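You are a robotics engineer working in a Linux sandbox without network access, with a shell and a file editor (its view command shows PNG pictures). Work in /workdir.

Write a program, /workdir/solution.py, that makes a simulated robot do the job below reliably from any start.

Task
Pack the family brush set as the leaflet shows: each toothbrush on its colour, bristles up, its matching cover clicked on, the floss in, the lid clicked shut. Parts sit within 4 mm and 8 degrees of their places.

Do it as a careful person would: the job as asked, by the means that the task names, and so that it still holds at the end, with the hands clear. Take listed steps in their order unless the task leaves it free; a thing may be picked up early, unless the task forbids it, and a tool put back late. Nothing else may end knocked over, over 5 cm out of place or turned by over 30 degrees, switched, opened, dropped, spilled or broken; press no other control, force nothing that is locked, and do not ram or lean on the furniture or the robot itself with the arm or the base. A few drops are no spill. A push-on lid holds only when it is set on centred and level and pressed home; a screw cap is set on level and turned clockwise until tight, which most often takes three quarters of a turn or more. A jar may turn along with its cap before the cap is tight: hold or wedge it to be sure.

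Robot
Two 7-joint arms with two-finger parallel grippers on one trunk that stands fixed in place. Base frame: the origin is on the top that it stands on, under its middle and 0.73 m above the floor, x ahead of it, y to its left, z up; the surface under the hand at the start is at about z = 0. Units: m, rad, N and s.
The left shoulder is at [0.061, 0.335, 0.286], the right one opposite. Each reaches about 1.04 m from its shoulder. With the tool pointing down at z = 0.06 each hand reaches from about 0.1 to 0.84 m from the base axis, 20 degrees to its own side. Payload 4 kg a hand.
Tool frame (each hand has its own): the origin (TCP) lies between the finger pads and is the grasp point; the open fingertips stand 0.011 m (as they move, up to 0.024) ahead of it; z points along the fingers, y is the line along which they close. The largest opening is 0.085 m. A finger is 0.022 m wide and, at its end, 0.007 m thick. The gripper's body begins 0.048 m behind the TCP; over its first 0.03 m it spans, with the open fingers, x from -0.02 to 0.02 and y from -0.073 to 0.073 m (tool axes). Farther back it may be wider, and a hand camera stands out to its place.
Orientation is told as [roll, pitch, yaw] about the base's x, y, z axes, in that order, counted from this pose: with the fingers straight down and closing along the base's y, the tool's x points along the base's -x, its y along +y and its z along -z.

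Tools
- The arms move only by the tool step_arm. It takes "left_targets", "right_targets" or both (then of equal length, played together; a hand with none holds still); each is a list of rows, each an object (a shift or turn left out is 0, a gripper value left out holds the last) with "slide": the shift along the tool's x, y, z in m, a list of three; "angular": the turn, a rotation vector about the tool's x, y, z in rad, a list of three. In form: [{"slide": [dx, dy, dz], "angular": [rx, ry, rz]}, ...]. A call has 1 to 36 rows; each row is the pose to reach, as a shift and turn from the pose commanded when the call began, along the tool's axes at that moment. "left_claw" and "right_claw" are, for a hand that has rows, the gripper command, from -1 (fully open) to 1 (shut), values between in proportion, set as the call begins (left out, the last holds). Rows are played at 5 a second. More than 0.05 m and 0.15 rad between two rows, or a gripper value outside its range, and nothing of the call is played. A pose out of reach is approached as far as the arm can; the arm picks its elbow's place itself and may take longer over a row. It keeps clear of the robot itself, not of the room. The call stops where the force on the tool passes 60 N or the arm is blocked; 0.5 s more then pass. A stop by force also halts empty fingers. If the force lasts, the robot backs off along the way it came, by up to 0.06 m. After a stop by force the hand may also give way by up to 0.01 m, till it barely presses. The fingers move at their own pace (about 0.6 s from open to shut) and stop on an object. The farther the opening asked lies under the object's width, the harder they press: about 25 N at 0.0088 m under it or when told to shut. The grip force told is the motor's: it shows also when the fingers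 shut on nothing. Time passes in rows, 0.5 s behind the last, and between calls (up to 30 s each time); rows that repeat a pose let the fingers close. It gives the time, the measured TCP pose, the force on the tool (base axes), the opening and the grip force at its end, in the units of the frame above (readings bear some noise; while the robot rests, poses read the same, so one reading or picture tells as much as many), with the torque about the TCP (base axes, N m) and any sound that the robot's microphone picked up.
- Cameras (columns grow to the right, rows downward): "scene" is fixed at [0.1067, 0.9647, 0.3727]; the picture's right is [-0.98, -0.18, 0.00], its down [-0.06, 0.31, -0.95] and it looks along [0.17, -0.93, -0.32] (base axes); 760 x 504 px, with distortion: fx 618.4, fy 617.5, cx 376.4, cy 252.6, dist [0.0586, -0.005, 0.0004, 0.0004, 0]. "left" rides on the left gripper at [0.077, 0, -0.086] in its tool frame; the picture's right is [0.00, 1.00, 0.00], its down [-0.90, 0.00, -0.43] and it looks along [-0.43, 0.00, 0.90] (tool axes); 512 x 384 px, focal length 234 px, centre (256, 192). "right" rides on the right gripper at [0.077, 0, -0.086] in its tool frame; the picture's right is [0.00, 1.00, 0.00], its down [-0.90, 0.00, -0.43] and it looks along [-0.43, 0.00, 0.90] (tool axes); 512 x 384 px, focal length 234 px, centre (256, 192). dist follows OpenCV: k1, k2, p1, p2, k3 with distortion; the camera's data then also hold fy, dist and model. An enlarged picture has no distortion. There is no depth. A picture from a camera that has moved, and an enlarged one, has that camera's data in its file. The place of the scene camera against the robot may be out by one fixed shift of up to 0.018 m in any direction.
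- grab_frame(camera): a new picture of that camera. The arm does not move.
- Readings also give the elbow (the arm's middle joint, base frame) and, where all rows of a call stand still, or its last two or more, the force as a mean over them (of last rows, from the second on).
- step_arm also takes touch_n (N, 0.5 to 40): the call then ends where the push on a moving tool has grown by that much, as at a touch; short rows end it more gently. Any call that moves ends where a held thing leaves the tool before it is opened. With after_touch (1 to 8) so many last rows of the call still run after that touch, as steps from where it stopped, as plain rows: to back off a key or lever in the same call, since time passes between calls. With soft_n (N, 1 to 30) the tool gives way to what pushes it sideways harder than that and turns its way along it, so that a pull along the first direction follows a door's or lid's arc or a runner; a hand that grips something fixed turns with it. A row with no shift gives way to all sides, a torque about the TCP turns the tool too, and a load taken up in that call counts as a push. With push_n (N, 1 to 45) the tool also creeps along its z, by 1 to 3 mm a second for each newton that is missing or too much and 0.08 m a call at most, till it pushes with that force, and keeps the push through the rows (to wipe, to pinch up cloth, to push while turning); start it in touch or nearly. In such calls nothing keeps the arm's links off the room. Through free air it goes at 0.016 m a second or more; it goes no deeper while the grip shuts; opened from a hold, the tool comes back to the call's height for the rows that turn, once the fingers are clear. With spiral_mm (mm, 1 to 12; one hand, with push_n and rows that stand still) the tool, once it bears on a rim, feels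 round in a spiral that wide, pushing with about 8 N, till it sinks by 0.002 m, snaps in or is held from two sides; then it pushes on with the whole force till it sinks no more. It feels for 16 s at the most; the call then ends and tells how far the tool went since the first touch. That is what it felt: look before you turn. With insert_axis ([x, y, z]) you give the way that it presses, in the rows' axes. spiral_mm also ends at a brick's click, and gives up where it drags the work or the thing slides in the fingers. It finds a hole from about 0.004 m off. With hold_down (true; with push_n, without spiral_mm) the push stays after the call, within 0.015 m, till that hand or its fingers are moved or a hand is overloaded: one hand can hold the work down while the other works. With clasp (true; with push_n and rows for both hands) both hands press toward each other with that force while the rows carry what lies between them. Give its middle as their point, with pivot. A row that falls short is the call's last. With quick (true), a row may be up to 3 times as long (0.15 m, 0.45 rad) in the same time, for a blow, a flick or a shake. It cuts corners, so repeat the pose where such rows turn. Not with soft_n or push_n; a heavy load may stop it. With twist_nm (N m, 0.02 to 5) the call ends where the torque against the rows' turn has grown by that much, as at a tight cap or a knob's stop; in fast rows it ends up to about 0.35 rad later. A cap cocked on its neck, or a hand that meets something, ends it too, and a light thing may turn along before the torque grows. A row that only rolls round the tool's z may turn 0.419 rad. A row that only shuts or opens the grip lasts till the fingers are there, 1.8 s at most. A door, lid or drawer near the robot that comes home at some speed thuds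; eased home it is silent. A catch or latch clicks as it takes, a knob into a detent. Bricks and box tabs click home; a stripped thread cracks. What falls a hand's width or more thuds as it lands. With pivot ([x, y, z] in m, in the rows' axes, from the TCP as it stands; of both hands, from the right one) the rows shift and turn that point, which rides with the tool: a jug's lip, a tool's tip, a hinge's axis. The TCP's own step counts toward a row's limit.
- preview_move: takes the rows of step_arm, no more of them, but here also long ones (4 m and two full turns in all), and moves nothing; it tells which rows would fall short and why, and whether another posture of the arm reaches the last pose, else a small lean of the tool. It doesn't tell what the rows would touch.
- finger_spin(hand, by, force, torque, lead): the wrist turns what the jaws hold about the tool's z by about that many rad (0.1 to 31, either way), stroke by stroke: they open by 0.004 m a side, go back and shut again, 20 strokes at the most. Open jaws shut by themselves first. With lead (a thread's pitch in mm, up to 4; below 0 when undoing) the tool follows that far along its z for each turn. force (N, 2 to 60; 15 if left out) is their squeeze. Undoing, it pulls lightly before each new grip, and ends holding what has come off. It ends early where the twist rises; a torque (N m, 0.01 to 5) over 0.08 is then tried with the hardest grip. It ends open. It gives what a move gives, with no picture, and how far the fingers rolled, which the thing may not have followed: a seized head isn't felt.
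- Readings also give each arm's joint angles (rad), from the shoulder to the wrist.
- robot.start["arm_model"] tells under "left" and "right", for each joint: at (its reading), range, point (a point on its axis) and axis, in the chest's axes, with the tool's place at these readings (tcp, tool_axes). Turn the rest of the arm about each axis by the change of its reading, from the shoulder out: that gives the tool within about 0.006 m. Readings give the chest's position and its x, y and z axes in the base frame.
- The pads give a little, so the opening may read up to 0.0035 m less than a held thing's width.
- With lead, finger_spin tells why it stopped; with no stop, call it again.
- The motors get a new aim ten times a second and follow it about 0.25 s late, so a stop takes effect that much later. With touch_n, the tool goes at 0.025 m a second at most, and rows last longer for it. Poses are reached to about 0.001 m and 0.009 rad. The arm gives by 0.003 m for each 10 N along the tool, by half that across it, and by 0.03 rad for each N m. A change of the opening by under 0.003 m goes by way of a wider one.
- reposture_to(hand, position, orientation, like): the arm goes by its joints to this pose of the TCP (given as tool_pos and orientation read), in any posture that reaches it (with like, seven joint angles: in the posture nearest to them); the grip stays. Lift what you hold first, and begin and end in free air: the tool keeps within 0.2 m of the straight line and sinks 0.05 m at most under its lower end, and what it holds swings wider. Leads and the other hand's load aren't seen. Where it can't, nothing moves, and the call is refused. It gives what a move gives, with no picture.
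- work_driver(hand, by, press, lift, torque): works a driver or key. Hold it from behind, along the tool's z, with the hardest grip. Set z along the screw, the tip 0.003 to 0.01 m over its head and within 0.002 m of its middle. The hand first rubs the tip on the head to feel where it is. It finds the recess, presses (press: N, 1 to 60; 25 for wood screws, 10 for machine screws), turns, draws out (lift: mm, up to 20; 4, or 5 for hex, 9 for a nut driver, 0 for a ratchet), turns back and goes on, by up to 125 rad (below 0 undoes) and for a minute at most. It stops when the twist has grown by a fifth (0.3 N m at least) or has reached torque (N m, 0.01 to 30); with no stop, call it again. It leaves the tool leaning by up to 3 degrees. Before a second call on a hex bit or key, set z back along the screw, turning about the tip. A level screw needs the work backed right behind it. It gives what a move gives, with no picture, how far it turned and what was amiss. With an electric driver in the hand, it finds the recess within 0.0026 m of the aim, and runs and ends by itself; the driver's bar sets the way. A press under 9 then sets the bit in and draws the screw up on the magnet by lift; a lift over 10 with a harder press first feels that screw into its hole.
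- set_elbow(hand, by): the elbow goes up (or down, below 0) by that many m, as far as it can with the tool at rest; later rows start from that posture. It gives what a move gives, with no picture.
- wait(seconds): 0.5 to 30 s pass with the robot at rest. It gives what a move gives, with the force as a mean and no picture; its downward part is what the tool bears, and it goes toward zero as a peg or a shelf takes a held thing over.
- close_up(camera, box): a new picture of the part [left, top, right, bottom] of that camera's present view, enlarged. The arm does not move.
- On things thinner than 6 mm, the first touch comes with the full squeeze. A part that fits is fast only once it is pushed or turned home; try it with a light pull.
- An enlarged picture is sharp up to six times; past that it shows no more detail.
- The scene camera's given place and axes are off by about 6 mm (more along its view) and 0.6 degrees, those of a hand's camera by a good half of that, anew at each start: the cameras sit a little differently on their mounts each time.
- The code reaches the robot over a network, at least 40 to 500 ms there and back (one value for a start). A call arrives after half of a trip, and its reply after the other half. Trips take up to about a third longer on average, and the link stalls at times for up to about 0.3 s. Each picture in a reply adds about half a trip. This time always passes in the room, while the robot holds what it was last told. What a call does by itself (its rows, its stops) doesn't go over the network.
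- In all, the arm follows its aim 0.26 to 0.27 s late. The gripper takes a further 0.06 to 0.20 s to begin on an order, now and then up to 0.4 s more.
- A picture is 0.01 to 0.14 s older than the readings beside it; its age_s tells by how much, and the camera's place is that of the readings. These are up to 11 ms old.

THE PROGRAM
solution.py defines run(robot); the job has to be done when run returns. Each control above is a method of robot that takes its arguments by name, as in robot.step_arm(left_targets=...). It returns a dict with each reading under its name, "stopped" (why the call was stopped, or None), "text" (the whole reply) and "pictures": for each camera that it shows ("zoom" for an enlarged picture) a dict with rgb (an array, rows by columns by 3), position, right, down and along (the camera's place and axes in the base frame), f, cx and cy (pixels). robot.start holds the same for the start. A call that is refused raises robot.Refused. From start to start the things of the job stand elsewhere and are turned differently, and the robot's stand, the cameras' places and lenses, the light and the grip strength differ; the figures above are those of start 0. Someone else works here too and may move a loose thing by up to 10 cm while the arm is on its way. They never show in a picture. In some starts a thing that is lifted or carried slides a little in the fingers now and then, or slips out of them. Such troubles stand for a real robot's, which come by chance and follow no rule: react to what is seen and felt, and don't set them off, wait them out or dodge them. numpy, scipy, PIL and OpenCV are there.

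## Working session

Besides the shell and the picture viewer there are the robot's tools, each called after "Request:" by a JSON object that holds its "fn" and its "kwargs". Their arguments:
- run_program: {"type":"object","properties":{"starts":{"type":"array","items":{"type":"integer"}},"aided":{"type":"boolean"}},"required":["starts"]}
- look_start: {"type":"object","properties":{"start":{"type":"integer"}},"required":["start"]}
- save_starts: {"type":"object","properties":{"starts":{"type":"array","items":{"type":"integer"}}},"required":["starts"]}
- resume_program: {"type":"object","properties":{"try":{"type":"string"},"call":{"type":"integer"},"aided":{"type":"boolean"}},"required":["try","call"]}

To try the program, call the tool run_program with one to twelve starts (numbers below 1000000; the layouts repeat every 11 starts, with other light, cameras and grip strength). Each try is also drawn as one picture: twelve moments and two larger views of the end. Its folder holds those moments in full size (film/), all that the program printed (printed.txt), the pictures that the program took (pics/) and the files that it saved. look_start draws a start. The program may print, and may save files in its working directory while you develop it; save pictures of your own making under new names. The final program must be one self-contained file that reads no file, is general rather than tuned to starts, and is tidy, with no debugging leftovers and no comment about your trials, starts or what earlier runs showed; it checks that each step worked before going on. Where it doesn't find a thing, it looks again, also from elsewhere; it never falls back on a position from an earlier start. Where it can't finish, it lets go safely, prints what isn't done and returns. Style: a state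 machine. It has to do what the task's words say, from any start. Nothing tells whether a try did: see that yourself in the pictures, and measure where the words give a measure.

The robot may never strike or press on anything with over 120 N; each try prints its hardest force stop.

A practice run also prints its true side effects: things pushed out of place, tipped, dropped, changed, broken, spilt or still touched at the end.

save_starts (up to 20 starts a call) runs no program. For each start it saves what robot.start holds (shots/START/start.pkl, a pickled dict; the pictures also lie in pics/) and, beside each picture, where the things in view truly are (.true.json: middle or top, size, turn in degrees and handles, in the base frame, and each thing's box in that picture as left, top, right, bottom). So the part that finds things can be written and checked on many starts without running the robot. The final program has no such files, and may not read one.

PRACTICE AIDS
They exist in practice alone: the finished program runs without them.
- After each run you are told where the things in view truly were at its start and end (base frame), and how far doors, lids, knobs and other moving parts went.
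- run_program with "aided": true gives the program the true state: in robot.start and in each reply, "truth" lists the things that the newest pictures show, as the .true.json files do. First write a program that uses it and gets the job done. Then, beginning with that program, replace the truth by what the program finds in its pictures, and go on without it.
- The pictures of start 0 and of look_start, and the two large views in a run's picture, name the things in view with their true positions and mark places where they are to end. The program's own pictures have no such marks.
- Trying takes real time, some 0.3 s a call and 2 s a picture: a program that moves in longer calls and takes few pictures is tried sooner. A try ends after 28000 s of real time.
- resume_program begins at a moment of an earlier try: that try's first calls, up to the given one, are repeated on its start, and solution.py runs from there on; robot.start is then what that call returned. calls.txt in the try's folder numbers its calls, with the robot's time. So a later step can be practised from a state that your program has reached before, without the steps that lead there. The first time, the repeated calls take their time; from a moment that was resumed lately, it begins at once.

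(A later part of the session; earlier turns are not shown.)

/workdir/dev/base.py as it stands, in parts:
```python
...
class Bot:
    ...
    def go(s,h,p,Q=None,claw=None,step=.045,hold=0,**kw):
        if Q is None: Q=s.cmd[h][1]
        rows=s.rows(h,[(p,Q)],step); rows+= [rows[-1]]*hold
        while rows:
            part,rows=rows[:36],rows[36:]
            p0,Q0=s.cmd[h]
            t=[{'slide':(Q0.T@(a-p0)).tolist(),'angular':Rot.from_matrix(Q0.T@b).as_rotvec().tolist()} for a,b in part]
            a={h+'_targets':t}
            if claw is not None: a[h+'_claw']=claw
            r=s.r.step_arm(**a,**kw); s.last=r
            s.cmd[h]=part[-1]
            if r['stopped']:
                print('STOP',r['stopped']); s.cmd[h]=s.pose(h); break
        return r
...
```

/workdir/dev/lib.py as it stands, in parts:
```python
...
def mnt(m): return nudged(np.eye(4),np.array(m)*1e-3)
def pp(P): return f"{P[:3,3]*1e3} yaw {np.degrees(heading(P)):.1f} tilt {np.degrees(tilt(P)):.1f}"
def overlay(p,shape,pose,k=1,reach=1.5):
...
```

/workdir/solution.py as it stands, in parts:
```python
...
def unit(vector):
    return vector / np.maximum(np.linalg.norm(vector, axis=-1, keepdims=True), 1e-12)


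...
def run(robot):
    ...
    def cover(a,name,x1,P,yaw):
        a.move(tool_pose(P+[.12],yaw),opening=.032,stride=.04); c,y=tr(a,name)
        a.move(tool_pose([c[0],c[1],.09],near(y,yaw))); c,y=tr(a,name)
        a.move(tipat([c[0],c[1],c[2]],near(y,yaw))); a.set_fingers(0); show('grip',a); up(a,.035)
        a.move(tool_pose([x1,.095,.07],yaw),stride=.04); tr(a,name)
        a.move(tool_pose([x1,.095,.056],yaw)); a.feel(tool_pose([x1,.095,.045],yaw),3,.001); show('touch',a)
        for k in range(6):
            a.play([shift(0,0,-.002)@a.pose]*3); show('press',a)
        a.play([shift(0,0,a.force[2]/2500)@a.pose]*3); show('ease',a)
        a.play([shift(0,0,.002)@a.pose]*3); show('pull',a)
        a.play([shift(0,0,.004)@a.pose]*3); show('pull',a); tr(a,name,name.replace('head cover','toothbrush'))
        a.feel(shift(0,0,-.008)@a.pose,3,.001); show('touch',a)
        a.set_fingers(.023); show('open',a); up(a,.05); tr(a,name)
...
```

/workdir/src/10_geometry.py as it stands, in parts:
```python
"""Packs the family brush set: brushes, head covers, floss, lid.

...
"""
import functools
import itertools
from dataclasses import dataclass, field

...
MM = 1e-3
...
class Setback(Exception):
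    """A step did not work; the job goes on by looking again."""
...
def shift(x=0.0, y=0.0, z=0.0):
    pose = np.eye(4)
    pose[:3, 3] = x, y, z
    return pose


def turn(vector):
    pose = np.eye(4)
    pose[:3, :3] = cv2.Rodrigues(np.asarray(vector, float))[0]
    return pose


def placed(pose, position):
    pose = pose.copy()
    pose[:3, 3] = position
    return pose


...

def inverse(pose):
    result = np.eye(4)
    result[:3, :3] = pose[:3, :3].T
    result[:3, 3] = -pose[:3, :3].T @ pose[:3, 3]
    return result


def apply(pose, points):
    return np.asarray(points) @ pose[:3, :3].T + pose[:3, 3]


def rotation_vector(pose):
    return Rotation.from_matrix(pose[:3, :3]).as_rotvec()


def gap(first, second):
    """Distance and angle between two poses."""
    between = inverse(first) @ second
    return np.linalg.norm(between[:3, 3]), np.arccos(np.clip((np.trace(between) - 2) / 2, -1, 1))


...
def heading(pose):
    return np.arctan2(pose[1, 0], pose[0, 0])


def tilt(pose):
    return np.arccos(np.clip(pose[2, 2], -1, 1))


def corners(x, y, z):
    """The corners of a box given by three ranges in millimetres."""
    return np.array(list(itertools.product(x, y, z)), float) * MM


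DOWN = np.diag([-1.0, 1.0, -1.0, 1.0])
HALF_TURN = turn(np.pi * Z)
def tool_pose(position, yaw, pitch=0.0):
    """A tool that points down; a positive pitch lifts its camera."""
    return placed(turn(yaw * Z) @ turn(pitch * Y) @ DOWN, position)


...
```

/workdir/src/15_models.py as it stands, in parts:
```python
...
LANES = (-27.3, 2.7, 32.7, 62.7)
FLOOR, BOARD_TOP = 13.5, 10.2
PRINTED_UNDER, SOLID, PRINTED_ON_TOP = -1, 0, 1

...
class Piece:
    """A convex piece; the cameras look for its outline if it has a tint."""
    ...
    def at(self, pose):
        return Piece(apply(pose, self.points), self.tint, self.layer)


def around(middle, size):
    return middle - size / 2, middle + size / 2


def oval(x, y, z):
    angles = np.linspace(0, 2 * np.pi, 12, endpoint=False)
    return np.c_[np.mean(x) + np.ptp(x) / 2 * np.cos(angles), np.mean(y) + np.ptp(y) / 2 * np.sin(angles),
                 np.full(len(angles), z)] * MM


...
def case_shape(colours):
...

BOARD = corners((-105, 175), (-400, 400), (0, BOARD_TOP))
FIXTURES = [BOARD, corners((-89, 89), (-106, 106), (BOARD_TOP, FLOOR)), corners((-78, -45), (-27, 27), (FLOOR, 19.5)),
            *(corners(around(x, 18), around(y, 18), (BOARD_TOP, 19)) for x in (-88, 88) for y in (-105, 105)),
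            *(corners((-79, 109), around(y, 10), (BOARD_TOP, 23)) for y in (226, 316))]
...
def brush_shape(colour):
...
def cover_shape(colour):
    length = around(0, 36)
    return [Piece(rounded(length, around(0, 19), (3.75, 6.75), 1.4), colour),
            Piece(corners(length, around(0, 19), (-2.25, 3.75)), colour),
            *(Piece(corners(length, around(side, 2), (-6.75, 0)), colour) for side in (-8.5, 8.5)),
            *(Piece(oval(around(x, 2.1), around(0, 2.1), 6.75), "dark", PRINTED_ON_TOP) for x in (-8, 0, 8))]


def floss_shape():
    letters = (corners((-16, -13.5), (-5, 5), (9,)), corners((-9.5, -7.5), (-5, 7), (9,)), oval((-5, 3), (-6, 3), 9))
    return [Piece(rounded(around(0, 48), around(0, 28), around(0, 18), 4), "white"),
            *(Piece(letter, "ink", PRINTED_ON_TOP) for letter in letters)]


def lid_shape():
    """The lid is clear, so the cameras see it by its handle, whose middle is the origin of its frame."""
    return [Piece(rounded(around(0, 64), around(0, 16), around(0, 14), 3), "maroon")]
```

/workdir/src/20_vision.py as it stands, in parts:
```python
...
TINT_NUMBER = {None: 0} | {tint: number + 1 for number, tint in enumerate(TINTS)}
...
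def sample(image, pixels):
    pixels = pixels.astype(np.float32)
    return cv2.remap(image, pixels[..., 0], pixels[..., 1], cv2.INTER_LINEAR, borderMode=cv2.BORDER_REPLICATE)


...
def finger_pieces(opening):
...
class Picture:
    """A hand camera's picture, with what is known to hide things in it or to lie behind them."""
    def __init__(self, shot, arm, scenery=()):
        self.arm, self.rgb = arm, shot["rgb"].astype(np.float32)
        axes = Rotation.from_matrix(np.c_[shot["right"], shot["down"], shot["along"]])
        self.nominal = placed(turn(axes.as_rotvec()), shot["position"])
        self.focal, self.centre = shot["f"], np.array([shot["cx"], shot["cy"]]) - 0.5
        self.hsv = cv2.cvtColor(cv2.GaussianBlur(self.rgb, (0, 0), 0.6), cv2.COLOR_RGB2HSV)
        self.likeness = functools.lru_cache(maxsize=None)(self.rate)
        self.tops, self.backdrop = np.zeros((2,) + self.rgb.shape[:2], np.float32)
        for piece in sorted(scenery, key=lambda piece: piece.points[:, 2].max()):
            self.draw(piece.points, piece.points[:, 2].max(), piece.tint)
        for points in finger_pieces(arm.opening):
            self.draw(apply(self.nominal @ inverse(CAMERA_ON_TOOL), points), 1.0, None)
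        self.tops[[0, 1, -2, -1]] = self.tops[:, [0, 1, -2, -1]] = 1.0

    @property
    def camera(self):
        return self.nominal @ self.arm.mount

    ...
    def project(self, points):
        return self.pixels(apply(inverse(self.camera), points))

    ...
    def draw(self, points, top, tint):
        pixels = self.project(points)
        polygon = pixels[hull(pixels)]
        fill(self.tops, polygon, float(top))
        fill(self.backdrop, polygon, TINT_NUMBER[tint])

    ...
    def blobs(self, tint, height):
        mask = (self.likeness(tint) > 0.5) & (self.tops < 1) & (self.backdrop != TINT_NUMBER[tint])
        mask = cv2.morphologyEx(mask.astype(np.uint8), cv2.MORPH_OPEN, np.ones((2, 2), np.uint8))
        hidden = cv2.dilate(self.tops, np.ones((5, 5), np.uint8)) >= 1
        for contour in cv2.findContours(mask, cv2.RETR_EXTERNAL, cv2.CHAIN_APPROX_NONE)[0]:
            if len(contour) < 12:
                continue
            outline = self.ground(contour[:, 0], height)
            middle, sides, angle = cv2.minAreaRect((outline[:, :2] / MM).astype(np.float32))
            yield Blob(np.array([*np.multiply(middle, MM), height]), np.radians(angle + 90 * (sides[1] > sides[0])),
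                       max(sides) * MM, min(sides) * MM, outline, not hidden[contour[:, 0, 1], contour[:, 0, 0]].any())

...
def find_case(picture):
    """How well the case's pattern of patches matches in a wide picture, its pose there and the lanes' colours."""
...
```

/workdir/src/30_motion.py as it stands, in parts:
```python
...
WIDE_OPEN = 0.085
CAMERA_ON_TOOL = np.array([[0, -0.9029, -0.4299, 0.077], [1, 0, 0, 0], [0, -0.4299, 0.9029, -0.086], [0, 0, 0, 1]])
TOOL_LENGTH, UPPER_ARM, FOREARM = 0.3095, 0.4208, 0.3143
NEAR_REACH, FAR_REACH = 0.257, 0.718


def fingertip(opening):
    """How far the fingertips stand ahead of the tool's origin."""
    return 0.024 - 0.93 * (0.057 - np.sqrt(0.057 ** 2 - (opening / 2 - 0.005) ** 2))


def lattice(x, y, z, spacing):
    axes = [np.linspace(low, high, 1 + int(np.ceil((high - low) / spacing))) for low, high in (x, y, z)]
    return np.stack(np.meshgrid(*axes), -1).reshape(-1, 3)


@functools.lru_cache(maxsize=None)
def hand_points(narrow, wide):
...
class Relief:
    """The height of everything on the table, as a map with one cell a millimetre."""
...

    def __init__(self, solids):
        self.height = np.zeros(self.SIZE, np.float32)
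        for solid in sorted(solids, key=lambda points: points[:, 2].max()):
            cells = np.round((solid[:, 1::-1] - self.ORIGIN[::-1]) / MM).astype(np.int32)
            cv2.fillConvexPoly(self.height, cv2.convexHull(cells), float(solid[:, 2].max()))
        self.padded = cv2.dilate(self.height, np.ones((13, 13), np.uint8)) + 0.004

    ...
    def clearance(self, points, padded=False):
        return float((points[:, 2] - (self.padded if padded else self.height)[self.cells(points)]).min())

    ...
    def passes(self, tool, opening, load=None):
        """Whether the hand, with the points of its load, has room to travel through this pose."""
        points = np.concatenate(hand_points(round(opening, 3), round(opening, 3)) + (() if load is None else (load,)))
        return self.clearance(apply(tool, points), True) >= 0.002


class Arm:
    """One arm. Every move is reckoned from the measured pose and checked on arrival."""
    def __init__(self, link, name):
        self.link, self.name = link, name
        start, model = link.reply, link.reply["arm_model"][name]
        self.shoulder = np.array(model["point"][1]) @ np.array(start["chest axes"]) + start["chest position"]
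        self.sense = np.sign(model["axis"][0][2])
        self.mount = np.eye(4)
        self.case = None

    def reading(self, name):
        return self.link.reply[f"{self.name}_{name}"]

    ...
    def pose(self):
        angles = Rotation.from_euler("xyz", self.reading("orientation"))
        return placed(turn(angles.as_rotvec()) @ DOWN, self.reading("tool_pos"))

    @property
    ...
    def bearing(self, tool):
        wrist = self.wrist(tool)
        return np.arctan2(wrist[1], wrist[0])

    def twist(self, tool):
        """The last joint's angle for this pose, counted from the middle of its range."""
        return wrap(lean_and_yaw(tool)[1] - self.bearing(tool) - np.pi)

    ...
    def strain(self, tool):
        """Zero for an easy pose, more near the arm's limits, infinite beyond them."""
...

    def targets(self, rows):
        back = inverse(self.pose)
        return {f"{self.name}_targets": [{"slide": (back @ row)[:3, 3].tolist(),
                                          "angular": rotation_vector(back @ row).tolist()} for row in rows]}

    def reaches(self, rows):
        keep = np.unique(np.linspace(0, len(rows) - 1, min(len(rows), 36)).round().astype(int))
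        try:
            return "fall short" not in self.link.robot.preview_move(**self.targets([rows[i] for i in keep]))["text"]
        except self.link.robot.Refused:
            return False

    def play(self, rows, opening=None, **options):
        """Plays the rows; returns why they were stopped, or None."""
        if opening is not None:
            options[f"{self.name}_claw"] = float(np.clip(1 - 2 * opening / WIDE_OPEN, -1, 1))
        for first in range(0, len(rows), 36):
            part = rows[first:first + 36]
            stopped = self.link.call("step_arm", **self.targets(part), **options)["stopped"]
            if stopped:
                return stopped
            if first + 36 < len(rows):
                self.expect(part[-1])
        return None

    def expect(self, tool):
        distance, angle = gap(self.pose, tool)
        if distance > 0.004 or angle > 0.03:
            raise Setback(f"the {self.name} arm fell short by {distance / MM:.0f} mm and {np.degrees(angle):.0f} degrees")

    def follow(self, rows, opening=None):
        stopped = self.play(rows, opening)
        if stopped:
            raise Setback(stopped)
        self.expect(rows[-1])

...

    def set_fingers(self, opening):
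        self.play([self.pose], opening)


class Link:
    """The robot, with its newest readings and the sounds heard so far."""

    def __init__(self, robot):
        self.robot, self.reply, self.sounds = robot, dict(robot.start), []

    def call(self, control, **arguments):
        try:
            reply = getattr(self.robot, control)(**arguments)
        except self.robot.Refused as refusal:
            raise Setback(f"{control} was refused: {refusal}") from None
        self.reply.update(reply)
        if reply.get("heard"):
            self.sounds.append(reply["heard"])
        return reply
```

View /tmp/m.png

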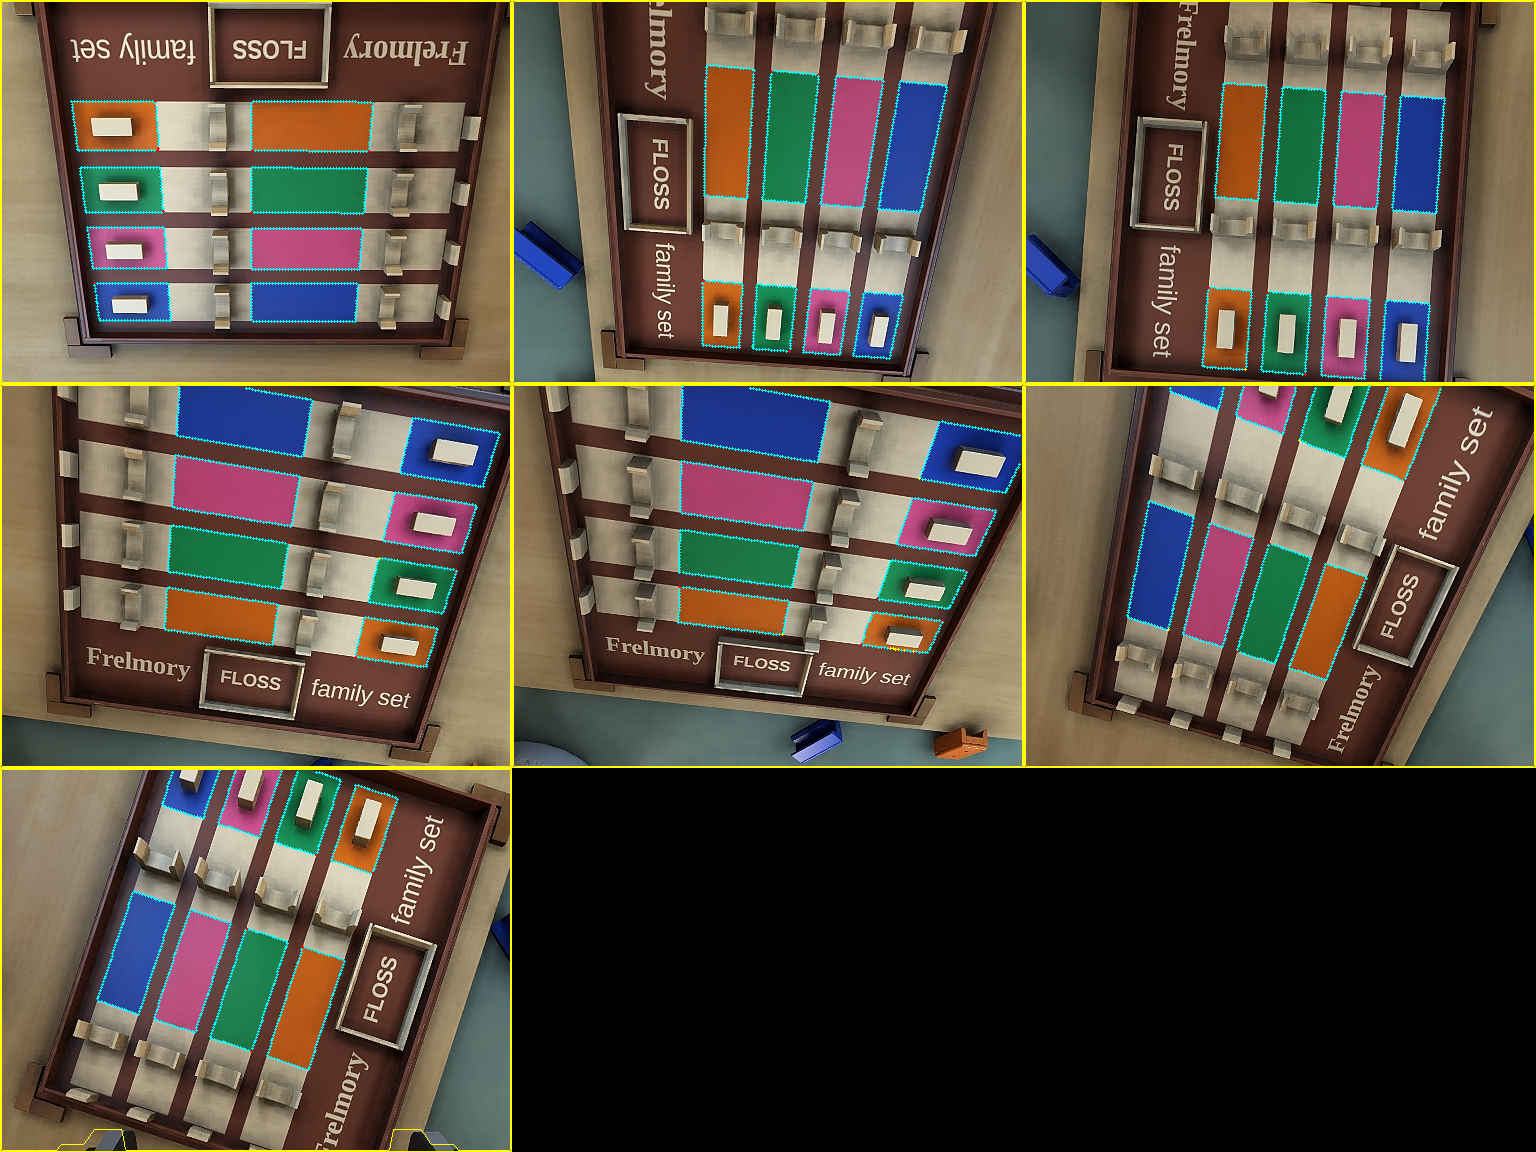

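```bash
cd /workdir && df -h . | tail -1 && ./py - <<'E'
import re
s=open('src/10_geometry.py').read()
s=s.replace("import functools\n","import enum\nimport functools\n").replace("from dataclasses import dataclass, field","from dataclasses import dataclass")
s=s.replace('''def inverse(pose):''','''def raised(pose, height):
    return shift(z=height) @ pose


def inverse(pose):''')
s=s.replace('''DOWN = np.diag''','''def lattice(x, y, z, spacing):
    axes = [np.linspace(low, high, 1 + int(np.ceil((high - low) / spacing))) for low, high in (x, y, z)]
    return np.stack(np.meshgrid(*axes), -1).reshape(-1, 3)


DOWN = np.diag''')
open('src/10_geometry.py','w').write(s)

s=open('src/20_vision.py').read()
s=s.replace('''        self.tops, self.backdrop = np.zeros((2,) + self.rgb.shape[:2], np.float32)
        for piece in sorted(scenery, key=lambda piece: piece.points[:, 2].max()):
            self.draw(piece.points, piece.points[:, 2].max(), piece.tint)
        for points in finger_pieces(arm.opening):
            self.draw(apply(self.nominal @ inverse(CAMERA_ON_TOOL), points), 1.0, None)
        self.tops[[0, 1, -2, -1]] = self.tops[:, [0, 1, -2, -1]] = 1.0
''','''        self.tool, self.opening = self.nominal @ inverse(CAMERA_ON_TOOL), arm.opening
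        self.allow_for(scenery)

    def allow_for(self, scenery):
        """Notes for each pixel the height and the tint of the known thing that shows there."""
        self.tops, self.backdrop = np.zeros((2,) + self.rgb.shape[:2], np.float32)
        for piece in sorted(scenery, key=lambda piece: piece.points[:, 2].max()):
            self.draw(piece.points, piece.points[:, 2].max(), piece.tint)
        for points in finger_pieces(self.opening):
            self.draw(apply(self.tool, points), 1.0, None)
        self.tops[[0, 1, -2, -1]] = self.tops[:, [0, 1, -2, -1]] = 1.0
''')
s=s.replace('''        mask = (self.likeness(tint) > 0.5) & (self.tops < 1) & (self.backdrop != TINT_NUMBER[tint])
''','''        known = cv2.dilate((self.backdrop == TINT_NUMBER[tint]).astype(np.uint8), np.ones((5, 5), np.uint8))
        mask = (self.likeness(tint) > 0.5) & (self.tops < 1) & (known == 0)
''')
s=s.rstrip('\n')+'''


def find_leaflet(pictures, case):
    """Heights over the relief's cells: behind the board, a steep ramp starts wherever the table is hidden."""
    cell = 4
    xs, ys = (origin + np.arange(0, size, cell) * MM for origin, size in zip(Relief.ORIGIN, Relief.SIZE))
    points = np.stack(np.broadcast_arrays(xs[:, None], ys, 0.0), -1)
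    beyond = apply(inverse(case), points)[..., 0] - BOARD[:, 0].max()
    hidden = np.zeros(beyond.shape, bool)
    for picture in pictures:
        pixels = picture.project(points)
        red, green, _ = cv2.split(sample(picture.rgb, pixels) + 8)
        warmth, seen = np.log(red / green), (sample(picture.tops, pixels) < 0.5) & (beyond > 0.008)
        if (near := seen & (beyond < 0.03)).any():
            hidden |= seen & (warmth > np.median(warmth[near]) + 0.15)
    hidden = cv2.morphologyEx(cv2.medianBlur(hidden.astype(np.uint8), 3), cv2.MORPH_OPEN, np.ones((5, 15), np.uint8))
    ramp = np.minimum(np.cumsum(np.maximum.accumulate(hidden, 0), 0) * cell * MM * LEAFLET_SLOPE, LEAFLET_HEIGHT)
    return cv2.resize(ramp.astype(np.float32), Relief.SIZE[::-1])


'''
open('src/20_vision.py','w').write(s)

s=open('src/30_motion.py').read()
s=re.sub(r"def lattice.*?\n\n\n","",s,1,flags=re.S)
s=s.replace('''    def __init__(self, solids):
        self.height = np.zeros(self.SIZE, np.float32)
''','''    def __init__(self, solids, leaflet):
        self.height = np.zeros(self.SIZE, np.float32)
''').replace('''        self.padded = cv2''','''        self.height = np.maximum(self.height, leaflet)
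        self.padded = cv2''')
s=s.replace('''        self.mount = np.eye(4)
        self.case = None
''','''        self.mount, self.bias, self.case = np.eye(4), np.eye(4), None
''')
s=s.replace('''self.reading("tool_pos"))
''','''self.reading("tool_pos")) @ self.bias
''')
s=s.replace('''    def set_fingers(self, opening):
        self.play([self.pose], opening)
''','''    def set_fingers(self, opening):
        self.play([self.pose], opening)

    def press(self, force, lowest, until_click=False):
        """Presses down in short steps and gives way sideways; ends at the force, the height or a click."""
        clicks = self.link.clicks
        for _ in range(25):
            push = self.force
            if push[2] >= force or self.pose[2, 3] <= lowest or until_click and self.link.clicks > clicks:
                break
            aside = GIVE_ACROSS * (push[:2] - np.clip(push[:2], -0.5, 0.5))
            self.follow([shift(*aside, -MM) @ self.pose] * 3)

    def ease(self):
        """Takes the push off what the tool is pressing on."""
        self.follow([shift(*self.force * (GIVE_ACROSS, GIVE_ACROSS, GIVE_ALONG)) @ self.pose] * 2)

    def picture(self, scenery=(), subject=None):
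        """A picture of the whole view, or an enlarged one of the subject's points."""
        if subject is None:
            shot = self.link.call("grab_frame", camera=self.name)["pictures"][self.name]
        else:
            points = apply(inverse(self.pose @ CAMERA_ON_TOOL @ self.mount), subject)
            pixels = np.clip(self.frame / 2 + self.focal * points[:, :2] / np.maximum(points[:, 2:], 0.01), 0, self.frame)
            size = self.frame * np.clip((np.ptp(pixels, axis=0) / self.frame).max(), 0.2, 1)
            corner = np.clip((pixels.min(0) + pixels.max(0) - size) / 2, 0, self.frame - size)
            shot = self.link.call("close_up", camera=self.name, box=[int(edge) for edge in (*corner, *corner + size)]
                                  )["pictures"]["zoom"]
        picture = Picture(shot, self, scenery)
        # The camera's place tells the tool's pose more exactly than the tool's own readings do.
        self.bias = self.bias @ inverse(self.pose) @ picture.tool
        return picture
''')
s=s.replace('''        self.mount, self.bias''','''        shot = start["pictures"][name]
        self.focal, self.frame = shot["f"], np.array(shot["rgb"].shape[1::-1], float)
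        self.mount, self.bias''')
s=s.replace('''NEAR_REACH, FAR_REACH = 0.257, 0.718
''','''NEAR_REACH, FAR_REACH = 0.257, 0.718
GIVE_ALONG, GIVE_ACROSS = 0.3 * MM, 0.15 * MM
''')
s=s.replace('''and the sounds heard so far."""''','''and the number of clicks heard so far."""''').replace("self.robot, self.reply, self.sounds = robot, dict(robot.start), []","self.robot, self.reply, self.clicks = robot, dict(robot.start), 0")
s=s.replace('''        if reply.get("heard"):
            self.sounds.append(reply["heard"])
''','''        self.clicks += any(sound in str(reply.get("heard")) for sound in ("snap", "click"))
''')
open('src/30_motion.py','w').write(s)

s=open('src/15_models.py').read()
s=s.replace('''PRINTED_UNDER, SOLID''','''LEAFLET_SLOPE, LEAFLET_HEIGHT = 2.2, 0.28
PRINTED_UNDER, SOLID''')
s=s.replace('''BOARD = corners''','''CASE_FLOOR = [Piece(corners((-89, 89), (-106, 106), (FLOOR - 0.2,)), "maroon"),
              *(Piece(corners(around(lane, 22), (-54, 96), (FLOOR - 0.1,)), "white") for lane in LANES)]
BOARD = corners''')
open('src/15_models.py','w').write(s)
E
cat > src/35_parts.py <<'E'
# ------------------------------------------------------------------------------------------ parts and their grips

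@dataclass(frozen=True, eq=False)
class Grip:
    """The tool's pose in a part's frame, the part's width between the pads, and how much the grip is disliked."""
    tool: np.ndarray
    width: float
    cost: float


def packing_grips(sides, places, depths, pitches):
    """Grips from above; a side is the tool's yaw, the width and a cost. Earlier places and depths are preferred."""
    return [Grip(tool_pose((place * MM, 0, (11 * abs(np.sin(pitch)) - depth) * MM), yaw, pitch)
                 @ shift(z=-fingertip(width * MM)), width * MM, cost + 0.2 * first + 0.3 * second + 2 * abs(pitch))
            for yaw, width, cost in sides for first, place in enumerate(places) for second, depth in enumerate(depths)
            for pitch in {sign * pitch for pitch in pitches for sign in (-1, 1)}]


def turning_grips(sides):
    """Grips from all round, with which a part can be turned over."""
    return [Grip(tool_pose((0, 0, 0), yaw, pitch) @ shift(z=depth * MM - fingertip(width * MM)), width * MM, cost)
            for yaw, width, _ in sides for pitch in np.radians(np.arange(-180, 180, 10))
            for depth, cost in ((5, 0.0), (2.5, 0.2), (0, 0.6), (-2.5, 1.2))]


def across(width, cost=0.0):
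    return [(0.0, width, 0.0), (np.pi, width, cost)]


def lengthwise(length, cost=0.0):
    return [(np.pi / 2, length, cost), (-np.pi / 2, length, cost)]


@dataclass(frozen=True, eq=False)
class Kind:
    """What parts of one kind have in common."""
    solids: list
    blob: tuple         # length and width of the patch of tint that it shows, and where along it that patch's middle is
    height: float       # of that patch, while the part lies about
    grips: list
    turning: list
    entry: float        # how far above its seat it may first touch something
    force: float        # with which it is seated
    clicks: bool
    symmetric: bool

    @functools.cached_property
    def points(self):
        box = self.solids[0]
        return lattice(*zip(box.min(0), box.max(0)), 0.008)


BRUSH = Kind([corners((-90, 91), around(0, 12.6), around(0, 11))], (0.153, 0.013, 0.014), 0.024,
             packing_grips(across(12, 0.6), (5, 18, -5, 32), (8, 6, 4), (0, 0.15, 0.3, 0.45)), [],
             entry=0.013, force=4, clicks=False, symmetric=False)
COVER = Kind([corners(around(0, 36), around(0, 19), around(0, 13.5))], (0.038, 0.021, 0), 0.017,
             packing_grips(across(19), (0, 4, -4), (0.5, -1.5), (0, 0.1, 0.2, 0.3)),
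             turning_grips(across(19) + lengthwise(36)), entry=0.011, force=16, clicks=True, symmetric=True)
FLOSS = Kind([corners(around(0, 48), around(0, 28), around(0, 18))], (0.05, 0.03, 0), 0.019,
             packing_grips(across(28) + lengthwise(48, 0.3), (0,), (2, -0.5), (0, 0.15, 0.3)),
             turning_grips(across(28) + lengthwise(48)), entry=0.008, force=6, clicks=False, symmetric=False)
LID = Kind([corners(around(0, 209), around(0, 175), (-36, -7)), corners(around(0, 64), around(0, 16), around(0, 14))],
           (0.066, 0.019, 0), 0.046, packing_grips(across(16), (0,), (5,), (0, 0.1, 0.2, 0.3)), [],
           entry=0.02, force=30, clicks=True, symmetric=True)
COVER_ON_BRUSH = shift(-75.5 * MM, 0, 2.5 * MM)


@dataclass(eq=False)
class Part:
    name: str
    kind: Kind
    tint: str
    shape: list
    seat: np.ndarray            # in the case's frame
    brush: "Part" = None        # the brush that a cover belongs on
    pose: np.ndarray = None     # where it was last seen, if it is believed to be there still
    hint: np.ndarray = None     # where to look for it first otherwise
    clicked: bool = False
    packed: bool = False
    attempts: int = 0

    def ways_round(self, pose):
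        return [pose, pose @ HALF_TURN] if self.kind.symmetric else [pose]

    def guesses(self, middle, yaw):
        """Ways in which it may lie, given the middle and the direction of its patch of tint."""
        lying = [shift(*middle) @ turn(way * Z) @ shift(-self.kind.blob[2])
                 for way in ((yaw,) if self.kind.symmetric else (yaw, yaw + np.pi))]
        leans = [np.zeros(3)] if self.kind is LID else [roll * X for roll in np.radians((0, 35, -35, 90, -90, 180))]
        if self.kind.turning:
            leans += [pitch * Y for pitch in np.radians((30, -30, 90, -90))]
        return [pose @ turn(lean) for pose in lying for lean in leans]


def packing_list(colours):
    """The parts in the leaflet's order."""
    def seat(x, y, z, yaw=np.pi / 2):
        return shift(x * MM, y * MM, z * MM) @ turn(yaw * Z)

    brushes = [Part(f"{colour} brush", BRUSH, colour, brush_shape(colour), seat(lane, -0.3, 25.5))
               for lane, colour in zip(LANES, colours)]
    covers = [Part(f"{brush.tint} cover", COVER, brush.tint, cover_shape(brush.tint), brush.seat @ COVER_ON_BRUSH, brush)
              for brush in brushes]
    return [*brushes, *covers, Part("floss", FLOSS, "white", floss_shape(), seat(-61.7, 0, 22.5, -np.pi / 2)),
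            Part("lid", LID, "maroon", lid_shape(), seat(0, 0, 50))]


E
cat > src/38_cell.py <<'E'
# ---------------------------------------------------------------------------------- the work cell: going and looking

SAFE_HEIGHT = 0.32
SWEEPS = ([(0.33, y, np.pi) for y in (0.45, 0.15, -0.15, -0.45)],
          [(0.24, y, np.copysign(2.2, y)) for y in (-0.5, -0.2, 0.0, 0.25, 0.55)])
PART_VIEWS = ((0.045, 0.0), (-0.035, 0.065), (-0.035, -0.065))


class Cell:
    """What is known of the table, and the two arms, of which one is out at a time."""

    def __init__(self, robot):
        self.link = Link(robot)
        self.arms = [Arm(self.link, "left"), Arm(self.link, "right")]
        self.arm = None
        self.case_shape, self.parts, self.leaflet = [], [], None

    def relief(self, without=None):
        ring = oval((-52, 52), (-52, 52), 600)
        solids = [ring, *(ring + (*arm.shoulder[:2], 0) for arm in self.arms)]
        if self.leaflet is None:
            return Relief(solids, np.float32(LEAFLET_HEIGHT))
        fixed = FIXTURES + [piece.points for piece in self.case_shape]
        solids += [apply(self.arm.case, points) for points in fixed]
        solids += [apply(part.pose, points) for part in self.parts if part.pose is not None and part is not without
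                   for points in part.kind.solids]
        return Relief(solids, self.leaflet)

    def scenery(self, without=None):
        pieces = [] if without is self else [piece.at(self.arm.case) for piece in CASE_FLOOR + self.case_shape]
        return pieces + [piece.at(part.pose) for part in self.parts if part.pose is not None and part is not without
                         for piece in part.shape]

    def park(self, arm):
        side = np.sign(arm.shoulder[1])
        spot = (0.2, side * 0.635, SAFE_HEIGHT)
        self.travel(arm, tool_pose(spot, np.pi + arm.bearing(tool_pose(spot, 0))), WIDE_OPEN)

    def use(self, arm):
        for other in self.arms:
            if other is not arm and self.arm in (other, None):
                self.park(other)
        self.arm = arm

    def travel(self, arm, goal, opening=None, part=None, load=None):
        """Goes to the goal by the lowest free way; the load is the held part's points in the tool's frame."""
        if abs(arm.reading("joint angles")[2]) > 0.7:
            self.link.call("set_elbow", hand=arm.name, by=0.2)
        relief, here = self.relief(part), arm.pose
        widest = max(arm.opening, opening or 0)
        for height in np.arange(max(here[2, 3], goal[2, 3]), 0.42, 0.015):
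            start, end = (placed(pose, (*pose[:2, 3], height)) for pose in (here, goal))
            hub = (0.3, (here[1, 3] + goal[1, 3]) / 2, height)
            for middle in ([], [placed(here, hub), placed(goal, hub)]):
                rows = arm.way([start, *middle, end, goal], 0.04 if load is None else 0.025)
                level = [row for row in rows if abs(row[2, 3] - height) < 1e-6]
                if all(relief.passes(row, widest, load) for row in level) and arm.reaches(rows):
                    return arm.follow(rows, opening)
        raise Setback(f"the {arm.name} arm has no free way")

    def sweep(self, number):
        """Wide pictures of the whole table."""
        pictures = []
        for x, y, yaw in SWEEPS[number % len(SWEEPS)]:
            self.use(self.arms[y <= 0])
            self.travel(self.arm, tool_pose((x, y, SAFE_HEIGHT), yaw, 0.15), WIDE_OPEN)
            pictures.append(self.arm.picture())
        return pictures

    def viewpoints(self, target, height, offsets, arms, yaws):
        """The arm and the poses, all turned alike, that put a camera above the target by these offsets."""
        relief, options = self.relief(), []
        for arm, yaw, pitch in itertools.product(arms, yaws, (0.17, 0.0, 0.35)):
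            ahead = height * np.tan(pitch - 0.17)
            tools = [tool_pose(target + apply(turn(yaw * Z), (x + ahead, y, height)), yaw, pitch)
                     @ shift(*-CAMERA_ON_TOOL[:3, 3]) for x, y in offsets]
            cost = (max(map(arm.strain, tools)) + 0.2 * abs(arm.twist(tools[0]) - arm.twist(arm.pose))
                    + 2 * abs(pitch - 0.17) + 1.5 * (arm is not self.arm))
            if np.isfinite(cost):
                options.append((cost, arm, tools))
        for _, arm, tools in sorted(options, key=lambda option: option[0]):
            if all(relief.passes(raised(tool, -0.01), WIDE_OPEN) for tool in tools):
                self.use(arm)
                if arm.reaches(arm.way(tools)):
                    return arm, sorted(tools, key=lambda tool: gap(arm.pose, tool)[0])
        return None, []

    def views(self, target, height, offsets, subject=None, without=None, arms=None, yaws=None):
        """Takes a picture from each viewpoint in turn."""
        yaws = np.radians(np.arange(0, 360, 20)) if yaws is None else yaws
        arm, tools = self.viewpoints(target, height, offsets, arms or self.arms, yaws)
        for tool in tools:
            self.travel(arm, tool, WIDE_OPEN)
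            yield arm.picture(self.scenery(without), subject)

    def calibrate(self, arm):
        """Finds how the arm's camera sits on its mount, and the case as that camera sees it."""
        patches = corners((-50, 85), (-105, 62), (FLOOR,))
        middle, subject = apply(arm.case, patches.mean(0)), apply(arm.case, patches)
        facing = np.pi + arm.bearing(tool_pose(middle, 0))
        pictures = []
        for swivel, height, offsets in ((-1.9, 0.25, [(0, 0.11), (0, -0.11)]), (0, 0.19, [(0, 0)]),
                                        (1.9, 0.22, [(0, 0.1), (0, -0.1)])):
            yaws = facing + swivel + np.array([-0.3, 0, 0.3])
            pictures += self.views(middle, height, offsets, subject, self, [arm], yaws)
        for pitch in (-0.25, 0.6):
            tool = tool_pose(middle, facing + 1.2, pitch) @ inverse(CAMERA_ON_TOOL @ shift(0, 0.06, 0.24))
            if np.isfinite(arm.strain(tool)) and self.relief().passes(tool, WIDE_OPEN) and arm.reaches(arm.way([tool])):
                self.travel(arm, tool)
                pictures.append(arm.picture(self.scenery(self), subject))
        if len(pictures) < 3:
            raise Setback(f"the {arm.name} camera has too few views of the case")
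        mount, case, share = calibrate(pictures, self.case_shape, arm.case)
        if share < 0.8:
            raise Setback(f"the {arm.name} camera's pictures of the case do not agree")
        arm.mount, arm.case = mount, case

    def candidates(self, part, pictures):
        """Blobs in wide pictures that may be the part, the likeliest first."""
        length, width, _ = part.kind.blob
        relief, found = Relief([], self.leaflet), []
        for picture in pictures:
            picture.allow_for(self.scenery(part))
            for blob in picture.blobs(part.tint, part.kind.height):
                distance = np.linalg.norm(blob.middle[:2] - picture.camera[:2, 3])
                cost = (2 * abs(np.log(blob.length / length)) + abs(np.log((blob.width + MM) / width)) + distance
                        + 0.3 * (not blob.whole))
                if cost < 3 and distance < 0.45 and blob.middle[0] > 0 and relief.clearance(blob.middle[None]) > -0.02:
                    found.append((cost, blob))
        return [blob for _, blob in sorted(found, key=lambda pair: pair[0])]

    def examine(self, part, spot, guesses=()):
        """The part's pose from three close views of the spot, or None if it is not there."""
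        length = part.kind.blob[0]
        reach = length / 2 + 0.022
        subject = spot + oval(around(0, 2 * reach / MM), around(0, 2 * reach / MM), 0)
        pictures, blobs = [], []
        for picture in self.views(spot, 0.15 + 0.7 * length, PART_VIEWS, subject, part):
            near = [blob for blob in picture.blobs(part.tint, spot[2])
                    if np.linalg.norm(blob.middle - spot) < reach and 0.3 < blob.length / length < 1.8]
            if not near and not guesses:
                return None
            pictures.append(picture)
            blobs += sorted(near, key=lambda blob: abs(np.log(blob.length / length)))[:1]
        if blobs:
            yaw = np.angle(sum(np.exp(2j * blob.yaw) for blob in blobs)) / 2
            guesses = [*guesses, *part.guesses(np.mean([blob.middle for blob in blobs], 0), yaw)]
        if not pictures:
            return None
        found = best_fit(pictures, part.shape, guesses)
        return found.pose if found.share > 0.7 else None


E
cat > dev/hooks.py <<'E'


# ---- development hooks
import pickle, time
np.set_printoptions(linewidth=200,suppress=True,precision=1)
LOG=[]; PICS=[]; T0=time.time()
def pp(P): return f"{P[:3,3]*1e3} yaw {np.degrees(heading(P)):.1f} tilt {np.degrees(tilt(P)):.1f}"
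_call=Link.call; NCALL=[0]; LINK=[None]
def call(self,control,**a):
    LINK[0]=self; r=_call(self,control,**a); NCALL[0]+=1
    if r.get('heard'): print('      heard',r['heard'],'t',r.get('clock'))
    return r
Link.call=call
_pi=Picture.__init__
def pinit(self,shot,arm,scenery=()):
    _pi(self,shot,arm,scenery); self.no=len(PICS)
    PICS.append(dict(arm=arm.name,opening=arm.opening,mount=arm.mount,scenery=[(p.points,p.tint) for p in scenery],truth=arm.link.reply.get('truth')))
Picture.__init__=pinit
def truth(name):
    n={'floss':'floss dispenser','lid':'brush case lid'}.get(name,name.replace('brush','toothbrush').replace('cover','head cover'))
    for t in LINK[0].reply.get('truth') or []:
        if t['name']==n: return f"TRUE {np.array(t['centre'])*1e3} yaw {t['yaw']} tilt {t['tilt']}"
    return ''
_bf=best_fit
def best_fit(pictures,shape,guesses):
    t=time.time(); f=_bf(pictures,shape,guesses)
    print(f'   best_fit pics {[p.no for p in pictures]} {pp(f.pose)} share {f.share:.2f}/{f.sought} ({time.time()-t:.1f}s)')
    LOG.append(dict(what='best',pics=[p.no for p in pictures],name=CUR[0],guesses=guesses,pose=f.pose,share=f.share))
    return f
CUR=[None]
_ex=Cell.examine
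def examine(self,part,spot,guesses=()):
    CUR[0]=part.name; r=_ex(self,part,spot,guesses)
    print('  examine',part.name,spot*1e3,self.arm.name,'->',None if r is None else 'ok',truth(part.name)); return r
Cell.examine=examine
_cal=calibrate
def calibrate(pictures,shape,case):
    m,c,s=_cal(pictures,shape,case); print('  calibrated',pictures[0].arm.name,len(pictures),m[:3,3]*1e3,rotation_vector(m)*1e3,pp(c),round(s,3)); return m,c,s
def save(cell):
    pickle.dump(dict(log=LOG,pics=PICS,mounts={a.name:a.mount for a in cell.arms},cases={a.name:a.case for a in cell.arms},
      leaflet=None if cell.leaflet is None else cell.leaflet[::4,::4]),open('log.pkl','wb'))
    print('calls',NCALL[0],'pics',len(PICS),'clock',cell.link.reply['clock'],'real',round(time.time()-T0))
E
cat > /tmp/run1.py <<'E'

def run(robot):
    cell=Cell(robot)
    try:
        pics=cell.sweep(0)
        score,case,colours=max((find_case(p) for p in pics),key=lambda f:f[0]); print(score,pp(case),colours)
        for a in cell.arms: a.case=case
        cell.case_shape,cell.parts=case_shape(colours),packing_list(colours)
        cell.leaflet=find_leaflet(pics,case)
        for a in cell.arms[::-1]: cell.calibrate(a)
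        cell.leaflet=find_leaflet(pics,cell.arm.case)
        for part in cell.parts:
            tried=[]
            for b in cell.candidates(part,pics):
                if len(tried)<3 and all(np.linalg.norm(b.middle-t)>.02 for t in tried):
                    tried.append(b.middle); part.pose=cell.examine(part,b.middle)
                    if part.pose is not None: break
    finally: save(cell)
E
cat src/* dev/hooks.py /tmp/run1.py > solution.py && ./py -c "import solution"
```

```text
/dev/vda        252G  1.5G   80G   2% /<stdin>:65: DeprecationWarning: 'count' is passed as positional argument
```

Request:
{"fn": "run_program", "kwargs": {"starts": [0], "aided": true}}

```text
start 0: the program crashed; ended at 4 s after 14 calls; force stops 0; side effects: none; picture: runs/009_start0/film.png
truly, at the start (base frame, m): blue toothbrush middle [0.265, 0.429, 0.026], turned -90.0 degrees; pink toothbrush middle [0.365, 0.429, 0.026], turned -90.0 degrees; green toothbrush middle [0.215, 0.429, 0.026], turned -90.0 degrees; orange toothbrush middle [0.315, 0.429, 0.026], turned -90.0 degrees; floss dispenser middle [0.433, 0.367, 0.019], turned -70.0 degrees; blue head cover middle [0.149, 0.122, 0.01], turned 140.0 degrees; pink head cover middle [0.456, 0.17, 0.015], turned 127.0 degrees; green head cover middle [0.417, 0.235, 0.017], turned 87.0 degrees; orange head cover middle [0.164, 0.023, 0.015], turned 177.0 degrees; brush case lid middle [0.345, -0.161, 0.032], turned 28.0 degrees; brush case middle [0.275, 0.17, 0.019], turned -90.0 degrees; brush set board middle [0.31, 0.17, 0.012], turned -90.0 degrees; brush set leaflet middle [0.606, 0.216, 0.133], turned -87.0 degrees
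truly, at the end (base frame, m): blue toothbrush middle [0.265, 0.429, 0.026], turned -90.0 degrees; pink toothbrush middle [0.365, 0.429, 0.026], turned -90.0 degrees; green toothbrush middle [0.215, 0.429, 0.026], turned -90.0 degrees; orange toothbrush middle [0.315, 0.429, 0.026], turned -90.0 degrees; floss dispenser middle [0.433, 0.367, 0.019], turned -70.0 degrees; blue head cover middle [0.149, 0.122, 0.01], turned 140.0 degrees; pink head cover middle [0.456, 0.17, 0.015], turned 127.0 degrees; green head cover middle [0.417, 0.235, 0.017], turned 87.0 degrees; orange head cover middle [0.164, 0.023, 0.015], turned 177.0 degrees; brush case lid middle [0.345, -0.161, 0.032], turned 28.0 degrees; brush case middle [0.275, 0.17, 0.019], turned -90.0 degrees; brush set board middle [0.31, 0.17, 0.012], turned -90.0 degrees; brush set leaflet middle [0.606, 0.216, 0.133], turned -87.0 degrees
calls 0 pics 0 clock 0.0 real 35
Traceback (most recent call last):
  File "solution.py", line 1054, in run
    pics=cell.sweep(0)
  File "solution.py", line 919, in sweep
    self.use(self.arms[y <= 0])
    ~~~~~~~~^^^^^^^^^^^^^^^^^^^
  File "solution.py", line 896, in use
    self.park(other)
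    ~~~~~~~~~^^^^^^^
  File "solution.py", line 891, in park
    self.travel(arm, tool_pose(spot, np.pi + arm.bearing(tool_pose(spot, 0))), WIDE_OPEN)
    ~~~~~~~~~~~^^^^^^^^^^^^^^^^^^^^^^^^^^^^^^^^^^^^^^^^^^^^^^^^^^^^^^^^^^^^^^^^^^^^^^^^^^
  File "solution.py", line 913, in travel
    raise Setback(f"the {arm.name} arm has no free way")
<run_path>.Setback: the right arm has no free way
```

```bash
cd /workdir && ./py - <<'E'
s=open('src/30_motion.py').read()
old=s[s.index("        try:\n            return \"fall short\""):s.index("    def play(")]
s=s.replace(old,'''        try:
            return "fall short" not in self.link.ask("preview_move", **self.targets([rows[i] for i in keep]))["text"]
        except Setback:
            return False

''')
s=s.replace('''    def call(self, control, **arguments):
        try:
            reply = getattr(self.robot, control)(**arguments)
        except self.robot.Refused as refusal:
            raise Setback(f"{control} was refused: {refusal}") from None
        self.reply.update(reply)
        self.clicks += any(sound in str(reply.get("heard")) for sound in ("snap", "click"))
        return reply
''','''    def ask(self, control, **arguments):
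        try:
            reply = getattr(self.robot, control)(**arguments)
        except self.robot.Refused as refusal:
            raise Setback(f"{control} was refused: {refusal}") from None
        self.clicks += any(sound in str(reply.get("heard")) for sound in ("snap", "click"))
        return reply

    def call(self, control, **arguments):
        self.reply.update(self.ask(control, **arguments))
        return self.reply
''')
open('src/30_motion.py','w').write(s)
s=open('dev/hooks.py').read()
s=s.replace('''_call=Link.call;''','''_call=Link.ask;''').replace("Link.call=call","Link.ask=call").replace('''    LINK[0]=self; r=_call(self,control,**a); NCALL[0]+=1
''','''    LINK[0]=self; NCALL[0]+=1
    try: r=_call(self,control,**a)
    except Setback as e: print('      REFUSED',e); raise
    if control=='preview_move' and 'fall short' in r['text']: print('      preview',NCALL[0],list(a),r['text'][:420].replace('\\n',' '))
''')
open('dev/hooks.py','w').write(s)
E
cat src/* dev/hooks.py /tmp/run1.py > solution.py && ./py -c "import solution"
```

```text
(no output)
```

Request:
{"fn": "run_program", "kwargs": {"starts": [0], "aided": true}}

```text
start 0: the program crashed; ended at 4 s after 14 calls; force stops 0; side effects: none; picture: runs/010_start0/film.png
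truly, at the start (base frame, m): blue toothbrush middle [0.265, 0.429, 0.026], turned -90.0 degrees; pink toothbrush middle [0.365, 0.429, 0.026], turned -90.0 degrees; green toothbrush middle [0.215, 0.429, 0.026], turned -90.0 degrees; orange toothbrush middle [0.315, 0.429, 0.026], turned -90.0 degrees; floss dispenser middle [0.433, 0.367, 0.019], turned -70.0 degrees; blue head cover middle [0.149, 0.122, 0.01], turned 140.0 degrees; pink head cover middle [0.456, 0.17, 0.015], turned 127.0 degrees; green head cover middle [0.417, 0.235, 0.017], turned 87.0 degrees; orange head cover middle [0.164, 0.023, 0.015], turned 177.0 degrees; brush case lid middle [0.345, -0.161, 0.032], turned 28.0 degrees; brush case middle [0.275, 0.17, 0.019], turned -90.0 degrees; brush set board middle [0.31, 0.17, 0.012], turned -90.0 degrees; brush set leaflet middle [0.606, 0.216, 0.133], turned -87.0 degrees
truly, at the end (base frame, m): blue toothbrush middle [0.265, 0.429, 0.026], turned -90.0 degrees; pink toothbrush middle [0.365, 0.429, 0.026], turned -90.0 degrees; green toothbrush middle [0.215, 0.429, 0.026], turned -90.0 degrees; orange toothbrush middle [0.315, 0.429, 0.026], turned -90.0 degrees; floss dispenser middle [0.433, 0.367, 0.019], turned -70.0 degrees; blue head cover middle [0.149, 0.122, 0.01], turned 140.0 degrees; pink head cover middle [0.456, 0.17, 0.015], turned 127.0 degrees; green head cover middle [0.417, 0.235, 0.017], turned 87.0 degrees; orange head cover middle [0.164, 0.023, 0.015], turned 177.0 degrees; brush case lid middle [0.345, -0.161, 0.032], turned 28.0 degrees; brush case middle [0.275, 0.17, 0.019], turned -90.0 degrees; brush set board middle [0.31, 0.17, 0.012], turned -90.0 degrees; brush set leaflet middle [0.606, 0.216,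 0.133], turned -87.0 degrees
; short by 0.001 m and 1.379 rad; another posture of the arm reaches the last pose)
      preview 9 ['right_targets'] right hand would fall short: row 26, 27, 28, 29, 30, 31, 32, 33, 34, 35, 36 (row 26: joint 6, 7 at its end (1 is at the shoulder); short by 0.01 m and 2.286 rad; another posture of the arm reaches the last pose)
      preview 10 ['right_targets'] right hand would fall short: row 24, 25, 26, 27, 28, 29, 30, 31, 32, 33, 34, 35, 36 (row 24: joint 6, 7 at its end (1 is at the shoulder); short by 0.002 m and 1.431 rad; another posture of the arm reaches the last pose)
      preview 11 ['right_targets'] right hand would fall short: row 26, 27, 28, 29, 30, 31, 32, 33, 34, 35, 36 (row 26: joint 6, 7 at its end (1 is at the shoulder); short by 0.01 m and 2.356 rad; another posture of the arm reaches the last pose)
      preview 12 ['right_targets'] right hand would fall short: row 23, 24, 25, 26, 27, 28, 29, 30, 31, 32, 33, 34, 35, 36 (row 23: joint 6, 7 at its end (1 is at the shoulder); short by 0.001 m and 1.623 rad; another posture of the arm reaches the last pose)
      preview 13 ['right_targets'] right hand would fall short: row 26, 27, 28, 29, 30, 31, 32, 33, 34, 35, 36 (row 26: joint 6, 7 at its end (1 is at the shoulder); short by 0.01 m and 2.426 rad; another posture of the arm reaches the last pose)
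      preview 14 ['right_targets'] right hand would fall short: row 24, 25, 26, 27, 28, 29, 30, 31, 32, 33, 34, 35, 36 (row 24: joint 6, 7 at its end (1 is at the shoulder); short by 0.001 m and 1.553 rad; another posture of the arm reaches the last pose)
calls 14 pics 0 clock 0.0 real 32
Traceback (most recent call last):
  File "solution.py", line 1060, in run
    pics=cell.sweep(0)
  File "solution.py", line 922, in sweep
    self.use(self.arms[y <= 0])
    ~~~~~~~~^^^^^^^^^^^^^^^^^^^
  File "solution.py", line 899, in use
    self.park(other)
    ~~~~~~~~~^^^^^^^
  File "solution.py", line 894, in park
    self.travel(arm, tool_pose(spot, np.pi + arm.bearing(tool_pose(spot, 0))), WIDE_OPEN)
    ~~~~~~~~~~~^^^^^^^^^^^^^^^^^^^^^^^^^^^^^^^^^^^^^^^^^^^^^^^^^^^^^^^^^^^^^^^^^^^^^^^^^^
  File "solution.py", line 916, in travel
    raise Setback(f"the {arm.name} arm has no free way")
<run_path>.Setback: the right arm has no free way
```

```bash
cd /workdir && ./py - <<'E'
s=open('src/30_motion.py').read()
old=s[s.index("    def targets("):s.index("    def reaches(")]
s=s.replace(old,'''    def targets(self, rows):
        """The rows as seen from the present pose, with turns that count on past half a circle."""
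        back, angular, targets = inverse(self.pose), np.zeros(3), []
        for row in rows:
            short = rotation_vector(back @ row)
            angular = min(short, short - 2 * np.pi * unit(short), key=lambda vector: np.linalg.norm(vector - angular))
            targets.append({"slide": (back @ row)[:3, 3].tolist(), "angular": angular.tolist()})
        return {f"{self.name}_targets": targets}

''')
old=s[s.index("        for first in range(0, len(rows), 36):"):s.index("    def expect(")]
s=s.replace(old,'''        while rows:
            count = min([36] + [number for number, row in enumerate(rows) if gap(self.pose, row)[1] > 2.9])
            part, rows = rows[:count], rows[count:]
            if stopped := self.link.call("step_arm", **self.targets(part), **options)["stopped"]:
                return stopped
            if rows:
                self.expect(part[-1])
        return None

''')
open('src/30_motion.py','w').write(s)
E
cat src/* dev/hooks.py /tmp/run1.py > solution.py && ./py -c "import solution"
```

```text
(no output)
```

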